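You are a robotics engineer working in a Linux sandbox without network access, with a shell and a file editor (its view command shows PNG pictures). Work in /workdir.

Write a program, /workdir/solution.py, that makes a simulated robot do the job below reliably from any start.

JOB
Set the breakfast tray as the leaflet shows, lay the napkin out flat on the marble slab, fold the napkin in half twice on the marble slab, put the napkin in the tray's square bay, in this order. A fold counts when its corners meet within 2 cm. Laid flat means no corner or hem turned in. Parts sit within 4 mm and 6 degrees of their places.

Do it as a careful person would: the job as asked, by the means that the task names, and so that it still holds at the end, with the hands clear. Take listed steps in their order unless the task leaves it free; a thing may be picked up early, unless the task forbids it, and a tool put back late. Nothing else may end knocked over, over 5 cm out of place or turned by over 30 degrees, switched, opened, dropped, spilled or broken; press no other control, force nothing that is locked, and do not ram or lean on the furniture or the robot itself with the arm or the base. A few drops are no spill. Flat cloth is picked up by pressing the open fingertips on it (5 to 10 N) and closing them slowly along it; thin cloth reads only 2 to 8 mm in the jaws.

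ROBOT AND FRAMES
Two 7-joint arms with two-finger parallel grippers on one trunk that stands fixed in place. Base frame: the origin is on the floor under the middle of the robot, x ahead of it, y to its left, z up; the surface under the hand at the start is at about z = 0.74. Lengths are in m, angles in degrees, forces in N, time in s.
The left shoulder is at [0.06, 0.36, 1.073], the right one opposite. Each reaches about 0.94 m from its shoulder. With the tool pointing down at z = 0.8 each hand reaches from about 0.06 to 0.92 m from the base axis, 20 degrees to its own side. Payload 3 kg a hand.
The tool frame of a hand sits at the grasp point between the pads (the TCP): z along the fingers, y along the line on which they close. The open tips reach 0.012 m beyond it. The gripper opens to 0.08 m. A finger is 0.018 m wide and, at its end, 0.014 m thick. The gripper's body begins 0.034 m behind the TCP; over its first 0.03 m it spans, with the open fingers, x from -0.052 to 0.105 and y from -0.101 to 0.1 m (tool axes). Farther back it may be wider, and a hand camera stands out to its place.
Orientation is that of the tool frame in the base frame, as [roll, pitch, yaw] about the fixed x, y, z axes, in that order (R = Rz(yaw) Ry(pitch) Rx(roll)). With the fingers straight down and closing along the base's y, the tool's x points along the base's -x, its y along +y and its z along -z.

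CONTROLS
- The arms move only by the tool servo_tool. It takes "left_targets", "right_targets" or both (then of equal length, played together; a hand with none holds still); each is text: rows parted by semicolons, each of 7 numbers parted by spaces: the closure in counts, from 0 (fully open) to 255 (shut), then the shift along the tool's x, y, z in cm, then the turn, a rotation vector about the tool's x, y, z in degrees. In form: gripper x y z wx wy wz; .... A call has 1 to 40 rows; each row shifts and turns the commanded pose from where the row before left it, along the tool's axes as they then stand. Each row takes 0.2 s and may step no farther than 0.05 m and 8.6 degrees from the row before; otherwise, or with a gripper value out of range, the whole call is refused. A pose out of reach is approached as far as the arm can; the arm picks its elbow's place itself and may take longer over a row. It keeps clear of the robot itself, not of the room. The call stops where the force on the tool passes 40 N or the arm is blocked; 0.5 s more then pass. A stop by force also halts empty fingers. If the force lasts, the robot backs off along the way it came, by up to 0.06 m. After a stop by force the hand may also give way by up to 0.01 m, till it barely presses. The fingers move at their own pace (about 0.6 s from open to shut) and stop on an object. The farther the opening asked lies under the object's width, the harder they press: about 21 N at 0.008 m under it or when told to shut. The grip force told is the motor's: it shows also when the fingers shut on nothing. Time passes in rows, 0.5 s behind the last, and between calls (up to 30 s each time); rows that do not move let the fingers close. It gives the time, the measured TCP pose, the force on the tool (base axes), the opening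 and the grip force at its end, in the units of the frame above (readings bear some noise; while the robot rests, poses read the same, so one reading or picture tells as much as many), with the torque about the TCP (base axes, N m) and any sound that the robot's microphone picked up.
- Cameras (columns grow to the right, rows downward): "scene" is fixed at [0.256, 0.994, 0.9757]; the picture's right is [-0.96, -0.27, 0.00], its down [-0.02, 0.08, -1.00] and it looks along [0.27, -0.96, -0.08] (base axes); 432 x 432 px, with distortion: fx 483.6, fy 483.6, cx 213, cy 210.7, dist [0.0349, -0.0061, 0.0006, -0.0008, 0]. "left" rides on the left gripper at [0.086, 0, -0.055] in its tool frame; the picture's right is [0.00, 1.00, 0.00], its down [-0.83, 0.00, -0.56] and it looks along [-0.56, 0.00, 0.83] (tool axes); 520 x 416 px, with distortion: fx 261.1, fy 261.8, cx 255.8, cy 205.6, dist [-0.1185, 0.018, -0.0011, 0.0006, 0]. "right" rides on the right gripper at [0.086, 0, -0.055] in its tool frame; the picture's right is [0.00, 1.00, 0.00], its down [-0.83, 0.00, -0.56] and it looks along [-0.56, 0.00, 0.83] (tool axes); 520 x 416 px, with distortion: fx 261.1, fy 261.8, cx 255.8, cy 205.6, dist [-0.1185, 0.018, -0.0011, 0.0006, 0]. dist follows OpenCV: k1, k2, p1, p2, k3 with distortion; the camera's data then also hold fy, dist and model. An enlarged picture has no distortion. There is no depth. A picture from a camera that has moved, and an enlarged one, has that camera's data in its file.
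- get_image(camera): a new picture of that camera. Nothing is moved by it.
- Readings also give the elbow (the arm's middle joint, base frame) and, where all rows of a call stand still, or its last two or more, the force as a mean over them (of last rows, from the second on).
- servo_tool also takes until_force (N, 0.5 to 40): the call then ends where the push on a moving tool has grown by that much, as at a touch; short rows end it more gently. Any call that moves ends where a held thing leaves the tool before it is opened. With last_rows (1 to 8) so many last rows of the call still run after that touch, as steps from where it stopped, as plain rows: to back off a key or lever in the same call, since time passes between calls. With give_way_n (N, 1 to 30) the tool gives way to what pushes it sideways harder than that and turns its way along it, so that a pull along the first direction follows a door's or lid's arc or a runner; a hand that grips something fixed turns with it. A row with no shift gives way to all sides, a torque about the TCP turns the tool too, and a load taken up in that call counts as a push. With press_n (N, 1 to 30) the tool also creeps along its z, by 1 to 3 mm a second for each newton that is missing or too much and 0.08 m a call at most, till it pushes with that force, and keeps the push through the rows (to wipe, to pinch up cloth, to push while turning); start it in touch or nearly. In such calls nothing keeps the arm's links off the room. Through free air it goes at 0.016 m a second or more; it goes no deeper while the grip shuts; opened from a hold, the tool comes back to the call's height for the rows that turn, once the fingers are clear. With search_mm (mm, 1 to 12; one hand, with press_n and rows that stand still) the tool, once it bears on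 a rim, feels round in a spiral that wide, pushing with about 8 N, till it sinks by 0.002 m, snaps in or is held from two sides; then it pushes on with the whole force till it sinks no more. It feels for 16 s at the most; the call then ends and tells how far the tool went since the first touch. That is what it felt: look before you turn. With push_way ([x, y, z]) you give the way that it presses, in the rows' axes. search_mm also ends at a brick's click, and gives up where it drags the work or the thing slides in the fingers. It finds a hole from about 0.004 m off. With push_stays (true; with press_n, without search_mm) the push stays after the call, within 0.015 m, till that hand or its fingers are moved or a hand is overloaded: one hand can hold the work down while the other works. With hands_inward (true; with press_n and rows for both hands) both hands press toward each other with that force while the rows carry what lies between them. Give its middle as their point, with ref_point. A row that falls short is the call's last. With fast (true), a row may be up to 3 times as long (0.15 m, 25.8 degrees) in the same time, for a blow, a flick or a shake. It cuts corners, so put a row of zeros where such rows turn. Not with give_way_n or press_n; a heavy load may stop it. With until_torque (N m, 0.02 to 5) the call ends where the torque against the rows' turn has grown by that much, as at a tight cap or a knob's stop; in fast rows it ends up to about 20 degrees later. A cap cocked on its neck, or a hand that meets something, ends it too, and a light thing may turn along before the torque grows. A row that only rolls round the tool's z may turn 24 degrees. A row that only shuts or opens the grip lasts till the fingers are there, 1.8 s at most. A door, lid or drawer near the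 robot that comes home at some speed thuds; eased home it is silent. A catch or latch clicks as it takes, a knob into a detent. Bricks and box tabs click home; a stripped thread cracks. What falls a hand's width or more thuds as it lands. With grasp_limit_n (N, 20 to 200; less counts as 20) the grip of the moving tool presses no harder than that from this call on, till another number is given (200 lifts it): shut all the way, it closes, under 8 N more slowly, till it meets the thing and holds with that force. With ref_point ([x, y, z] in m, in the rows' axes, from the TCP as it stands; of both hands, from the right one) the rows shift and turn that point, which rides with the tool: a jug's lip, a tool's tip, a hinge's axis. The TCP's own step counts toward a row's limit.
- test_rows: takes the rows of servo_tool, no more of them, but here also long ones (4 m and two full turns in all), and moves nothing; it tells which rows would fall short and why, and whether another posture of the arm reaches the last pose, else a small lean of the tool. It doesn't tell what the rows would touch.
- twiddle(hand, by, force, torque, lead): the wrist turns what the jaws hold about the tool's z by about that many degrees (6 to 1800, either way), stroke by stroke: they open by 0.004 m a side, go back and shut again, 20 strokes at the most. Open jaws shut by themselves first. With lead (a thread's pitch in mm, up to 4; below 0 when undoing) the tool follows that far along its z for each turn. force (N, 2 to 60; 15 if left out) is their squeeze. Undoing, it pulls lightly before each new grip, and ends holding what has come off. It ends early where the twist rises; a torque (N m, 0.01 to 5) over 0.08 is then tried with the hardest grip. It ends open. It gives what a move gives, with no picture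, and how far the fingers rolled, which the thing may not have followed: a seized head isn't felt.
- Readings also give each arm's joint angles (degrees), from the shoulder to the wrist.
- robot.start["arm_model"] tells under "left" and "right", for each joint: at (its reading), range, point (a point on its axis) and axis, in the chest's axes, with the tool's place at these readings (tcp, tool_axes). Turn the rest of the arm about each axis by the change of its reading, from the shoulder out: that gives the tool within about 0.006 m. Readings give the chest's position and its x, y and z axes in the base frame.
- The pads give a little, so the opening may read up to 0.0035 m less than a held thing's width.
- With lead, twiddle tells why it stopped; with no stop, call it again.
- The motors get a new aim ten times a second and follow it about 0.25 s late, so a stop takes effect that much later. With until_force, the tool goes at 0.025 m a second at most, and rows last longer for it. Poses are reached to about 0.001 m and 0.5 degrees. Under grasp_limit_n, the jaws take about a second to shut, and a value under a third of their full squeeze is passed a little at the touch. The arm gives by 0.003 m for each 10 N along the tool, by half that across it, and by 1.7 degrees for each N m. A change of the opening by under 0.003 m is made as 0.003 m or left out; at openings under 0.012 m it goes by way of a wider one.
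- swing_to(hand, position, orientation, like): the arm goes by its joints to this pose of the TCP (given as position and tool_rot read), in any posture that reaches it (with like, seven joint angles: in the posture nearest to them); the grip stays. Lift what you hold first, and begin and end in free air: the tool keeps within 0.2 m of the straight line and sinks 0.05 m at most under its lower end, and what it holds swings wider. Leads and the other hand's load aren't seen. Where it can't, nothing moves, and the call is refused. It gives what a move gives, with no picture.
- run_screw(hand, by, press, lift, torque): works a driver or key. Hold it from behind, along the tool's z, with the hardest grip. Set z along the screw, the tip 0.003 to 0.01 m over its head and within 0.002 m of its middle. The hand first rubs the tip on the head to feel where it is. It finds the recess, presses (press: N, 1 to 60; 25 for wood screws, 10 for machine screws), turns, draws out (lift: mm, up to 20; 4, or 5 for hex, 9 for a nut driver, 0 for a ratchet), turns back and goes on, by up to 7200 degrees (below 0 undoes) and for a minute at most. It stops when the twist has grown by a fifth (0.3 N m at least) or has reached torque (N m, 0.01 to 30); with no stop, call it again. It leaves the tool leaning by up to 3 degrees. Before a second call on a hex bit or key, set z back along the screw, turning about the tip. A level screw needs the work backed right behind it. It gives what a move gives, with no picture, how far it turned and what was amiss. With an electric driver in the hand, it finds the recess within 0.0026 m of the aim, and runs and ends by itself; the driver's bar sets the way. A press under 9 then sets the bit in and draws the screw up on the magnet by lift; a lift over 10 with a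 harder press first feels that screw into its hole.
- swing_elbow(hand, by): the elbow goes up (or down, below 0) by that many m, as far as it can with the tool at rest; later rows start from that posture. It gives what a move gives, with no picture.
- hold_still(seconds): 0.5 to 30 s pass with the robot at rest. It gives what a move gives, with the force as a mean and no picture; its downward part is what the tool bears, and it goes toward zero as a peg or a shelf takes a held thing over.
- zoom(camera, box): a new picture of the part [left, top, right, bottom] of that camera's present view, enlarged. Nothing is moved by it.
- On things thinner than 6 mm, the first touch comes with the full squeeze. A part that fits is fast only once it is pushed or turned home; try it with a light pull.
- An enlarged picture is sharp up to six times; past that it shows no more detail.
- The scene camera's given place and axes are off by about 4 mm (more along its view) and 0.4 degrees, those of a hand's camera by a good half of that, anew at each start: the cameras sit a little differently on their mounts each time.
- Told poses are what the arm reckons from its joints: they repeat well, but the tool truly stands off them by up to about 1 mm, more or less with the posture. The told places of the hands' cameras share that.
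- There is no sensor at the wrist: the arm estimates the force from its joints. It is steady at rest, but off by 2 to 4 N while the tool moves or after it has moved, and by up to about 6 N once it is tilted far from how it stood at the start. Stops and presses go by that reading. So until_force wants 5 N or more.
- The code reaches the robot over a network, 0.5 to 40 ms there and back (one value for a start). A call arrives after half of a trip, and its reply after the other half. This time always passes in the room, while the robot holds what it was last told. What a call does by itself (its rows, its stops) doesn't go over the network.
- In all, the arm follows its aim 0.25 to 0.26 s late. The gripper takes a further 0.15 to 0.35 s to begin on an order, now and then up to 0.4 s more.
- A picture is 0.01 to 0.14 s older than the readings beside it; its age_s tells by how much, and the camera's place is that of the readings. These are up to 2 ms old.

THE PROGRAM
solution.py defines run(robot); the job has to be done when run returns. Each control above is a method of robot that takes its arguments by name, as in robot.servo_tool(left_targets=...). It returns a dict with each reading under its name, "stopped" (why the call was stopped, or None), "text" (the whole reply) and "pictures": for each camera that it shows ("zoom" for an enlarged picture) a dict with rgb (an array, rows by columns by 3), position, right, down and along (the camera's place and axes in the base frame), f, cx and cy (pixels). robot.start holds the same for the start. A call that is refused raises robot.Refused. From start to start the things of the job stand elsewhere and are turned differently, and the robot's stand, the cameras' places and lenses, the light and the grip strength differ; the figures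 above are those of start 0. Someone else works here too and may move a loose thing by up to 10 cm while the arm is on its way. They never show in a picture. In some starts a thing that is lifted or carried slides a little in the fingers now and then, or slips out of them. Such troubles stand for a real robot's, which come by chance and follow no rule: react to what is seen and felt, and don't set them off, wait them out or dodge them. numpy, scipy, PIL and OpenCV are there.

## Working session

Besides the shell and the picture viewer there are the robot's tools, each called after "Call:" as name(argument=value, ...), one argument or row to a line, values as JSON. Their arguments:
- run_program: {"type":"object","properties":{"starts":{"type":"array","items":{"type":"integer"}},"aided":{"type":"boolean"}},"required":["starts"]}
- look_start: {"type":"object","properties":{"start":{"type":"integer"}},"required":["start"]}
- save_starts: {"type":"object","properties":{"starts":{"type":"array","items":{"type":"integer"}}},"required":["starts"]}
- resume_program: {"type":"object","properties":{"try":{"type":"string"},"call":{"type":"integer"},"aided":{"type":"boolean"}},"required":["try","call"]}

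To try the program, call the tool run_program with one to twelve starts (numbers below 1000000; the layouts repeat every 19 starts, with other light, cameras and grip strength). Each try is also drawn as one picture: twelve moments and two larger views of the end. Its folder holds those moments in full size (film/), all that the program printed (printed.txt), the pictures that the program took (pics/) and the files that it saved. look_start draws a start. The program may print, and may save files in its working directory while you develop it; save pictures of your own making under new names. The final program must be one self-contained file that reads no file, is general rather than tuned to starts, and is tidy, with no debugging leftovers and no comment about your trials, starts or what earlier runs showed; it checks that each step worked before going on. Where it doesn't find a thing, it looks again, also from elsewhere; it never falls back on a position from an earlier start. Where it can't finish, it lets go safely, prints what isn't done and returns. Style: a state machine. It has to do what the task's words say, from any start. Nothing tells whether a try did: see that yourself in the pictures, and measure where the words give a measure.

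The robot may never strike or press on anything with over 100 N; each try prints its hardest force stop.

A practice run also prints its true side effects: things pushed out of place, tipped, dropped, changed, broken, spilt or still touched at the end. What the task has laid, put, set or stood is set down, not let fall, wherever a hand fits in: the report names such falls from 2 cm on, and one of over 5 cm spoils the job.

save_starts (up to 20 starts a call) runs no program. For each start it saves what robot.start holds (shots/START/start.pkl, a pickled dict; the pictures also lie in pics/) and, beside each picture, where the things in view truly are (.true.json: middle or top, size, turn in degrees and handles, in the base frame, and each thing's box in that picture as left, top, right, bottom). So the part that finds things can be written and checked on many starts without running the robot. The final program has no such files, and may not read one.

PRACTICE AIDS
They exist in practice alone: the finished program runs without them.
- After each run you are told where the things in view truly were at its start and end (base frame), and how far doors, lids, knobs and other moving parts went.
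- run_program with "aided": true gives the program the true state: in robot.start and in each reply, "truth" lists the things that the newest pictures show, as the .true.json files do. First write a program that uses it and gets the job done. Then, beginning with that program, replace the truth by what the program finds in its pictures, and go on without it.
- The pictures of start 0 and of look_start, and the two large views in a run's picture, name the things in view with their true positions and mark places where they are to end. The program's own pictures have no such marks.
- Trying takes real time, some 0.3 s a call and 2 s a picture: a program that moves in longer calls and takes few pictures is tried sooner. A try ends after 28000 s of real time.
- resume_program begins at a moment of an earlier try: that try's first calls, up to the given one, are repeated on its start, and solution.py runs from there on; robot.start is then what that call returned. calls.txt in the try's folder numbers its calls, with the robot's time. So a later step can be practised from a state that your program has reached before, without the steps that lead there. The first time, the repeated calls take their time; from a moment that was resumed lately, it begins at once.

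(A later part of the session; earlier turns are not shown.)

```bash
cd /workdir && ls src dev && wc -l src/*.py && cat src/70_napkin.py
```

```text
dev:
base0.py
bases.txt
build.py
cal010.pkl
clib.py
devlog.py
ed.py
h.py
h_cloth.py
lib.py
lint.py
mkh.py
mont.py
rep.py
see.py
sm.py
summ.py
t_cal.py
t_close.py
t_conf.py
t_corner.py
t_down.py
t_flat0.py
t_flat1.py
t_heap.py
t_hover.py
t_inhand.py
t_layouts.py
t_leaf0.py
t_leaf1.py
t_out.py
t_parts0.py
t_parts1.py
t_parts2.py
t_prof.py
t_sheet.py
t_stance.py
t_tips.py
t_tray0.py
t_tray1.py
t_tray2.py
v.py
x_all.py
x_dress.py
x_fold.py
x_fold1.py
x_fold2.py
x_hand.py
x_hem.py
x_iron.py
x_pinch.py
x_spread.py
x_two.py
x_util.py

src:
10_base.py
20_calib.py
25_outlines.py
30_parts.py
40_room.py
50_tray.py
60_cloth.py
70_napkin.py
90_job.py
  372 src/10_base.py
   69 src/20_calib.py
   95 src/25_outlines.py
  135 src/30_parts.py
  189 src/40_room.py
  347 src/50_tray.py
  114 src/60_cloth.py
  425 src/70_napkin.py
  239 src/90_job.py
 1985 total
# ---------------------------------------------------------------- handling the napkin

TOUCH = TABLE + TIP
HOVER = TABLE + 0.09
JAWS = 0.04
WORK_LINE = 0.02
DIAGONAL, FIRST_HEM, SECOND_HEM = (0.01, 0.01, 45), (0.012, 0.007, 0), (0.007, 0.012, 90)
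ANY_WAY = (DIAGONAL, FIRST_HEM, SECOND_HEM)

# How a hand folds: where it pinches a corner, how far its wrist turns and leans outward, where it ends, measured
# inward from the corner below, and which way it then strokes.
Hold = collections.namedtuple("Hold", "way turn lean inset stroke")


def pinch_pose(frame, way, yaw, pitch=0.0, lean=(0.0, 0.0)):
    """The pose, near that yaw, that closes on a place of the cloth. The way gives the place and the inward line."""
    inward = frame[2] + way[2]
    return pose(to_world(frame, way[:2]), TOUCH, yaw + wrap(inward + 90 - yaw, 180), pitch, lean)


def adjacent(a, b):
    return sum(a.kind) % 2 != sum(b.kind) % 2


def hem_toward(corner, place):
    """The bearing of the corner's hem that points more toward the place, and the turn from there to the diagonal."""
    x, y = to_frame(corner.frame, place[:2])
    return (corner.frame[2], 45) if x > y else (corner.frame[2] + 90, -45)


def measures(sheet, length, width, slack=0.022):
    """Whether the sheet is a smooth rectangle of about that size."""
    return bool(sheet) and sheet.fill > 0.86 and np.all(np.abs(sheet.size - (length, width) - 0.004) < slack)


def paths(*stages):
    return {hand: [stage[hand] for stage in stages] for hand in stages[0]}


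class NapkinHandler:
    """Spreads, folds and stows the napkin."""

    FOLD_PATH = ((0.11, 0.13), (0.06, 0.095), (0.025, 0.06), (0.005, 0.035), (0.0, 0.018))
    FIRST_FOLD = {hand: Hold(DIAGONAL, 45, 0, (0.02, 0.02), 45) for hand in HANDS}
    SECOND_FOLD = {"left": Hold((0.013, 0.013, 45), 45, 0, (0.02, 0.02), 45),
                   "right": Hold((0.008, 0.016, 0), 0, 13, (0.031, 0.016), 0)}

    def __init__(self, cell):
        self.cell, self.arms, self.room = cell, cell.arms, cell.room
        self.view = self.sheet = None
        self.heading = 0.0
        self.folds, self.layered = 0, False

    # looking

    def overview(self, hand, x=0.0, y=0.0):
        """An enlarged picture of the slab, or of a place beside it, from above."""
        room = self.room
        self.arms.set_opening(hand, OPEN)
        for distance, slant in ((0.47, 24), (0.47, 31), (0.44, 38)):
            if self.cell.travel(hand, viewpoint(room.on_slab(x + 0.09, y), distance, 0, slant)):
                return self.arms.zoom(hand, lift(to_world(room.slab, rectangle((x - 0.03, y), (0.44, 0.54))), TABLE))
        raise Trouble("there is no view of the slab")

    def ground(self):
        """The part of the table on which the napkin may lie."""
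        return to_world(self.room.slab, make_grid((-0.26, -0.5), (self.leaflet_foot() + 0.03, 0.34), 0.0015))

    def survey(self):
        """Finds the napkin as it lies now, looking beside the slab where it runs out of the picture."""
        room = self.room
        for hand, y in (("right", 0.0), ("right", -0.27), ("left", 0.25)):
            self.cell.park(OTHER[hand])
            self.view = self.overview(hand, y=y)
            self.sheet = find_sheet(self.view, self.ground(), self.heading)
            note(self.view, (), "survey")  #dev
            print("  sheet", self.sheet and (to_frame(room.slab, self.sheet.frame), self.sheet.size, round(self.sheet.fill, 3)))  #dev
            if self.sheet and np.abs(to_frame(room.slab, self.sheet.points)[:, 1] - y).max() < 0.265:
                self.heading = self.sheet.frame[2]
                if measures(self.sheet, NAPKIN, NAPKIN):
                    self.folds, self.layered = 0, False
                return self.sheet
        raise Trouble("the napkin is nowhere to be seen")

    def corners(self, view):
        corners = find_corners(view, self.room.on_slab(-0.24, -0.24), self.room.on_slab(0.19, 0.3))
        note(view, corners[:5])  #dev
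        return corners

    def leaflet_foot(self):
        """How far ahead of the slab's middle the leaflet begins."""
        room = self.room
        return min(to_frame(room.slab, to_world(room.leaflet, [[0, -0.17], [0, 0.17]]))[:, 0])

    def open_corner(self, far, hand):
        """That corner of the napkin's rectangle, told by its checks."""
        guess = sheet_corner(self.sheet, far, hand)
        return max((fit_corner(self.view, guess._replace(kind=kind), 0.014, 8) for kind in KINDS), key=lambda c: c.score)

    def on_slab(self):
        return np.all(np.abs(to_frame(self.room.slab, self.sheet.points)) < SLAB / 2 + 0.015)

    def faces(self, heading, slack=12):
        return abs(wrap(self.heading - heading)) < slack

    def lies_flat(self):
        """Whether the napkin shows its whole square on the slab, with all four corners turned out."""
        if not (measures(self.sheet, NAPKIN, NAPKIN) and self.on_slab() and self.faces(self.room.slab[2], 15)):
            return False
        corners = [self.open_corner(far, hand) for far in (False, True) for hand in HANDS]
        print("  flat", *["%d%d %.2f %s" % (*c.kind, c.score, c.frame) for c in corners])  #dev
        return min(corner.score for corner in corners) > 0.75

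    def lies_folded(self, times):
        """Whether the napkin lies as that many folds should leave it."""
        return self.folds == times and measures(self.sheet, NAPKIN / 2, NAPKIN / times)

    def points_ahead(self):
        """Whether the once folded napkin lies ready for its second fold."""
        x, y = to_frame(self.room.slab, self.sheet.frame[:2])
        return self.faces(self.room.slab[2] + 90) and -0.055 < x < 0.0 and abs(y - WORK_LINE) < 0.04

    def off_bay(self):
        """Where the napkin's middle lies from the middle of the tray's bay."""
        return to_frame(self.room.tray, self.sheet.frame[:2]) - BAY

    def lined_up(self):
        x, y = self.off_bay()
        return self.faces(self.room.tray[2] + 90) and abs(x) < 0.015 and y < 0.27

    def in_bay(self):
        reach = np.abs(to_frame(self.room.tray, self.sheet.points) - BAY).max(-1)
        print("  bay", self.off_bay(), np.percentile(reach, [99, 99.8, 100]))  #dev
        return np.percentile(reach, 99.8) < BAY_SIDE / 2

    # the fingers

    def hover(self, hand, frame, ways, yaw, lean=(0.0, 0.0)):
        """Takes the hand over the cloth in the first way that has room. Gives that way and the hand's pitch."""
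        self.arms.set_opening(hand, JAWS)
        for way, turn, pitch in itertools.product(ways, (0, -180, 180), (0, -15, 15)):
            p = pinch_pose(frame, way, yaw + turn, pitch, lean)
            if (arm_strain(hand, p) < 1 and self.room.clearance(shifted(p, dz=0.01), hand_points(JAWS)) > 0.005
                    and self.cell.travel(hand, at_height(p, HOVER))):
                return way, pitch
        raise Trouble(f"the {hand} hand cannot get at the napkin")

    def touch(self, hand, p):
        """Lowers the fingertips until they bear on the cloth."""
        if self.arms.move(hand, shifted(p, dz=0.03), settle=2):
            raise Trouble("something is in the way of the fingers")
        self.arms.move(hand, shifted(p, dz=-0.008), step=0.004, until_force=5)

    def pinch(self, hand, p):
        """Presses the open fingertips on the cloth, closes them along it and lifts it a little."""
        arms = self.arms
        self.touch(hand, p)
        arms.grip([hand], JAWS, JAWS, 0.014, 0, 0, 0, press_n=7)
        arms.aim[hand] = arms.measured(hand)
        print("  PINCH", hand, p, arms.aim[hand][2], arms.opening(hand))  #dev
        arms.move(hand, shifted(p, dz=0.025), step=0.01, settle=1)
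        print("    width", arms.opening(hand))  #dev
        return self.holds(hand)

    def holds(self, hand):
        return self.arms.closure[hand] == counts(0) and self.arms.opening(hand) > 0.0001

    def take_corner(self, hand, corner, ways, yaw, lean=(0.0, 0.0)):
        way, pitch = self.hover(hand, corner.frame, ways, yaw, lean)
        for _ in range(3):
            view = self.arms.look(hand)
            corner = fit_corner(view, corner, 0.024, 12)
            note(view, [corner])  #dev
            if corner.score < 0.55:
                break
            if self.pinch(hand, pinch_pose(corner.frame, way, self.arms.aim[hand][3], pitch, lean)):
                return corner
            inward = unit(corner.frame[2] + way[2])
            lean = lean - inward * (inward @ lean)
            self.arms.set_opening(hand, JAWS)
            self.arms.move(hand, at_height(self.arms.aim[hand], HOVER), settle=2)
        raise Trouble("a corner of the napkin was not caught")

    def carry(self, waypoints, **options):
        stopped = self.arms.move_both(waypoints, **options)
        print("  carry", *[(self.arms.measured(h)[:4], self.arms.opening(h)) for h in waypoints], stopped or "")  #dev
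        if stopped or not all(self.holds(hand) for hand in waypoints):
            raise Trouble(f"the napkin was not carried ({stopped or 'it slipped'})")

    def let_go(self, strokes, opening=0.03):
        """Opens the fingers and strokes the cloth that they held flat, each hand by its own shift."""
        arms = self.arms
        for hand in strokes:
            arms.set_opening(hand, opening)
        arms.move_both({hand: [arms.aim[hand]] for hand in strokes}, settle=3)
        ends = {hand: shifted(arms.aim[hand], *stroke) for hand, stroke in strokes.items()}
        arms.move_both({hand: [end] for hand, end in ends.items()}, step=0.008)
        arms.move_both({hand: [at_height(end, HOVER)] for hand, end in ends.items()}, step=0.02)

    def smooth(self, hand, frame, way, yaw):
        """Pins the cloth near a corner with one finger, and strokes the tip out flat with the other."""
        arms, inward = self.arms, unit(frame[2] + way[2])
        stroke = 0.05 if way[2] == 45 else 0.042
        for pitch in (0, -8, -16):
            end = shifted(pinch_pose(frame, way, yaw, pitch, 1.4 * inward), *(0.017 * inward))
            if self.room.clearance(shifted(end, dz=0.007), hand_points(0.013 + stroke)):
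                break
        else:
            raise Trouble("there is no room to smooth the napkin's corner")
        start = shifted(end, *((stroke / 2 + 0.002) * inward))
        arms.set_opening(hand, 0.013)
        if not self.cell.travel(hand, at_height(start, HOVER)):
            raise Trouble(f"the {hand} hand cannot get over the napkin's corner")
        self.touch(hand, start)
        arms.spread_fingers(hand, at_height(end, arms.aim[hand][2]), 0.013 + stroke, 9, press_n=4)
        print("  smooth", pitch, arms.aim[hand], arms.opening(hand), arms.force(hand))  #dev
        arms.move(hand, at_height(arms.aim[hand], HOVER), step=0.02)

    def slide(self, goal, floor=TABLE):
        """Presses the open fingers on the middle of the napkin and slides it to that place and heading."""
        arms, hand, frame = self.arms, "right", self.sheet.frame
        turn = 1.04 * (goal[2] - frame[2])
        start, end = (pose(place, floor + TIP, s * turn / 2) for place, s in ((frame, -1), (goal, 1)))
        arms.set_opening(hand, 0.07)
        if not self.cell.travel(hand, at_height(start, HOVER)):
            raise Trouble("the hand cannot get over the napkin")
        self.touch(hand, start)
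        stopped = arms.move(hand, at_height(end, arms.aim[hand][2]), step=0.008, turn=4, press_n=4, settle=1)
        arms.aim[hand] = arms.measured(hand)
        print("  slide", stopped, arms.aim[hand])  #dev
        arms.move(hand, at_height(arms.aim[hand], HOVER), step=0.02)
        self.heading = goal[2]

    # laying it flat

    def take_for_hanging(self, hand, corner, other_place):
        """Takes a corner so that the jaws come to stand square to the hem when that hangs between the hands."""
        hem, turn = hem_toward(corner, other_place)
        hanging = -90 * SIDE[hand]
        ideal = hanging - turn - wrap(hanging - hem)
        self.take_corner(hand, corner, ANY_WAY, ideal)
        print("  twist", hand, self.arms.aim[hand][3] - ideal)  #dev

    def draw_out(self, hand):
        """Lifts the napkin by the held corner and lays it out toward the hand's own side."""
        room, s, yaw = self.room, SIDE[hand], self.arms.aim[hand][3]
        places = ((-0.14, 0.45), (-0.04, 0.28), (0.16, 0.08), (0.2, 0.06))
        path = [pose(room.on_slab(-0.06, s * y), TABLE + z, -45 * s) for y, z in places]
        self.carry({hand: [pose(self.arms.aim[hand][:2], TABLE + 0.2, yaw), *path]}, step=0.03, settle=2)
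        snap(self.arms.robot, "drawn")  #dev

    def drop_corner(self, hand):
        """Draws the napkin out by what the hand holds of it, and lays that down."""
        self.draw_out(hand)
        self.arms.move(hand, at_height(self.arms.aim[hand], TOUCH + 0.008), step=0.01)
        self.let_go({hand: (0, 0.03 * SIDE[hand])})

    def shake_out(self):
        """Takes the napkin anywhere and draws it out, for a corner to show."""
        points, hand = self.sheet.points, "right"
        place = points[norm(points - self.room.on_slab(-0.05, -0.1)).argmin()]
        inward = bearing(points.mean(0) - place)
        way, pitch = self.hover(hand, np.append(place, inward), [(0.02, 0, 0)], 0)
        if not self.pinch(hand, pinch_pose(np.append(place, inward), way, self.arms.aim[hand][3], pitch)):
            raise Trouble("the napkin was not caught")
        self.drop_corner(hand)

    def spread(self):
        """Takes two neighbouring corners, stretches the hem between them and lays the napkin down from it."""
        arms, room = self.arms, self.room
        corners = [self.open_corner(True, "left")] if self.folds else self.corners(self.view)
        self.folds, self.heading = 0, room.slab[2]
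        if not corners or corners[0].score < 0.6:
            return self.shake_out()
        first = corners[0]
        second = next((c for c in corners if c.score > 0.8 and adjacent(c, first)
                       and norm((c.frame - first.frame)[:2]) > 0.17), None)
        if second and not self.layered:
            left, right = sorted((first, second), key=lambda c: -c.frame[1])
            self.take_for_hanging("right", right, left.frame)
            self.take_for_hanging("left", left, right.frame)
        else:
            hand = "left" if first.frame[1] > room.slab[1] - 0.03 else "right"
            self.cell.park(OTHER[hand])
            self.take_corner(hand, first, ANY_WAY, -90 * SIDE[hand], -12 * self.layered * unit(first.frame[2] + 45))
            self.draw_out(hand)
            corners = self.corners(self.overview(OTHER[hand]))
            second = next((c for c in corners if c.score > 0.7 and adjacent(c, first)), None)
            if not second:
                raise Trouble("no second corner of the napkin shows")
            self.take_for_hanging(OTHER[hand], second, arms.aim[hand])
        self.lay_down()

    def abreast(self, x, z, yaw=-90, pitch=0, half=0.141):
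        """The poses of both hands, side by side over the slab; the yaw is the left one's."""
        return {hand: pose(self.room.on_slab(x, WORK_LINE + SIDE[hand] * half), TABLE + z, SIDE[hand] * yaw, pitch)
                for hand in HANDS}

    def lay_down(self):
        """Hangs the napkin between the hands, then draws it over the table's edge and along the slab."""
        raised = {hand: at_height(self.arms.aim[hand], TABLE + 0.14) for hand in HANDS}
        self.carry(paths(raised, self.abreast(-0.1, 0.38, half=0.11), self.abreast(-0.1, 0.38)), step=0.03, settle=2)
        snap(self.arms.robot, "taut")  #dev
        end = min(0.115, self.leaflet_foot() - 0.04)
        self.carry(paths(self.abreast(-0.24, 0.35), self.abreast(-0.24, 0.25), self.abreast(-0.05, 0.07, -45),
                         self.abreast(end - 0.04, 0.035, 0)), step=0.025)
        self.carry(paths(self.abreast(end, 0.017, 0)), step=0.01, settle=1)
        snap(self.arms.robot, "laid")  #dev
        self.let_go({hand: (0, 0.04 * SIDE[hand]) for hand in HANDS})

    def smooth_spread(self):
        """Smooths the two corners by which the napkin was held, and any other that does not lie well."""
        for hand in ("right", "left"):
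            self.cell.park(OTHER[hand])
            for far in (True, False):
                corner = self.open_corner(far, hand)
                if far or corner.score < 0.88:
                    sideways = 0 if abs(wrap(corner.frame[2] - self.heading, 180)) > 45 else 90
                    self.smooth(hand, corner.frame, (0.011, 0.011, sideways), 0)

    # folding

    def fold(self, near, holds, thickness):
        """Takes the two near corners, lifts them and lays them on the far ones, which it finds on the way."""
        arms, room = self.arms, self.room
        heading = near["left"].frame[2] + 90
        width = norm((near["left"].frame - near["right"].frame)[:2])
        half = (width - sum(hold.inset[1] for hold in holds.values())) / 2

        def stance(hand, xy, z, share):
            """The hand's pose, with its wrist turned by that share of its turn: from -1 at the pinch to 1 at the end."""
            hold = holds[hand]
            return pose(xy, TABLE + z, heading + SIDE[hand] * (share * hold.turn - 90), 0, hold.lean * unit(heading + 90 * SIDE[hand]))

        drag = np.zeros(3)
        for hand, hold in holds.items():
            p = stance(hand, (0, 0), 0, -1)
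            corner = near[hand]._replace(frame=near[hand].frame + drag)
            self.take_corner(hand, corner, [hold.way], p[3], hold.lean * unit(heading + 90 * SIDE[hand]))
            fingers(self, hand, "held")  #dev
            drag = np.append(0.01 * unit(heading + 135), 0)
        snap(arms.robot, "held")  #dev
        heading = room.slab[2]
        x, y = min(-0.17, self.leaflet_foot() - 0.32), WORK_LINE
        places = {hand: room.on_slab(x, y + SIDE[hand] * half) for hand in HANDS}
        self.carry({hand: [stance(hand, xy - (0.03, 0), 0.08, 0), stance(hand, xy, 0.15, 0)] for hand, xy in places.items()}, step=0.02)
        snap(arms.robot, "up")  #dev
        below = Sheet(np.append(room.on_slab(x + 0.145, y), heading), np.array([0.16, width]), 1, None)
        below = {hand: sheet_corner(below, True, hand) for hand in HANDS}
        for stage, (back, z) in enumerate(self.FOLD_PATH):
            heading = bearing(below["left"].frame - below["right"].frame) - 90
            targets = {hand: to_world(np.append(below[hand].frame[:2], heading), (-back - hold.inset[0], -SIDE[hand] * hold.inset[1]))
                       for hand, hold in holds.items()}
            self.carry({hand: [stance(hand, xy, z + thickness, min(1, (stage + 1) / 3))] for hand, xy in targets.items()},
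                       step=0.015, settle=2 if stage in (1, 4) else 0)
            if stage == 1:
                snap(arms.robot, "k1")  #dev
                views = {hand: arms.look(hand) for hand in HANDS}
                below = {hand: fit_corner(views[hand], corner, 0.03, 10) for hand, corner in below.items()}
                [note(views[h], [below[h]], "k1") for h in HANDS]  #dev
                if min(corner.score for corner in below.values()) < 0.62:
                    raise Trouble("the far corners of the napkin do not show")
        snap(arms.robot, "end")  #dev
        self.let_go({hand: 0.045 * unit(heading + SIDE[hand] * hold.stroke) for hand, hold in holds.items()})
        self.heading, self.folds, self.layered = heading, self.folds + 1, True

    def fold_once(self):
        self.fold({hand: self.open_corner(False, hand) for hand in HANDS}, self.FIRST_FOLD, 0.0)

    def smooth_fold(self):
        """Smooths the corners that the last fold has brought together."""
        for hand in ("right", "left")[self.folds - 1:]:
            self.cell.park(OTHER[hand])
            corner = fit_corner(self.view, sheet_corner(self.sheet, True, hand), 0.008, 6)
            self.smooth(hand, corner.frame, DIAGONAL, -45 * SIDE[hand])

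    def turn_strip(self):
        """Turns the once folded napkin so that it points ahead, with its hems on the left."""
        place = self.room.on_slab(min(-0.025, self.leaflet_foot() - 0.168), WORK_LINE)
        self.slide(np.append(place, self.room.slab[2] + 90))

    def fold_twice(self):
        sheet = self.sheet._replace(frame=self.sheet.frame - (0, 0, 90), size=self.sheet.size[::-1])
        near = {hand: fit_corner(self.view, sheet_corner(sheet, False, hand), 0.008, 6) for hand in HANDS}
        self.fold(near, self.SECOND_FOLD, 0.004)

    # putting it away

    def line_up(self):
        """Slides the folded napkin up to the tray's bay, with its last fold toward it."""
        tray = self.room.tray
        self.slide(np.append(to_world(tray, BAY + (0, 0.24)), tray[2] + 90))

    def stow(self):
        """Takes the napkin by its last fold and draws it over the rim into the bay."""
        arms, tray, sheet, hand = self.arms, self.room.tray, self.sheet, "right"
        inset = 0.012
        inset = (0.012, 0.0, 0.004, 0.02)[VARIANT % 4]; print("  inset", inset)  #dev
        p = pinch_pose(sheet.frame, (inset - sheet.size[0] / 2, 0, 0), tray[2])
        arms.set_opening(hand, JAWS)
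        if not (self.cell.travel(hand, at_height(p, HOVER)) and self.pinch(hand, p)):
            raise Trouble("the folded napkin was not caught")
        fingers(self, hand, "held")  #dev
        report(arms.robot, "pinched")  #dev
        way = ((min(0.13, self.off_bay()[1] - 0.08), TABLE + 0.06), (-0.02, TABLE + 0.06), (-0.062, DECK + 0.016))
        self.carry({hand: [pose(to_world(tray, BAY + (0, y)), z, tray[2]) for y, z in way]}, step=0.012, settle=2)
        self.let_go({hand: 0.015 * unit(tray[2] - 90)})

    def centre_in_bay(self):
        tray = self.room.tray
        self.slide(np.append(to_world(tray, BAY), tray[2] + 90), TRAY_FLOOR)

    def free_hands(self):
        """Lays down on the slab what the hands still hold of the napkin, and takes them off it."""
        arms = self.arms
        holding = [hand for hand in HANDS if self.holds(hand)]
        for hand in sorted(HANDS, key=self.holds):
            if holding and hand == holding[-1]:
                self.folds = 0
                self.drop_corner(hand)
            else:
                arms.set_opening(hand, JAWS)
                arms.move(hand, arms.aim[hand], settle=3)
                arms.move(hand, at_height(arms.aim[hand], max(arms.aim[hand][2], HOVER + 0.03)), step=0.02)
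                self.cell.park(hand)
```

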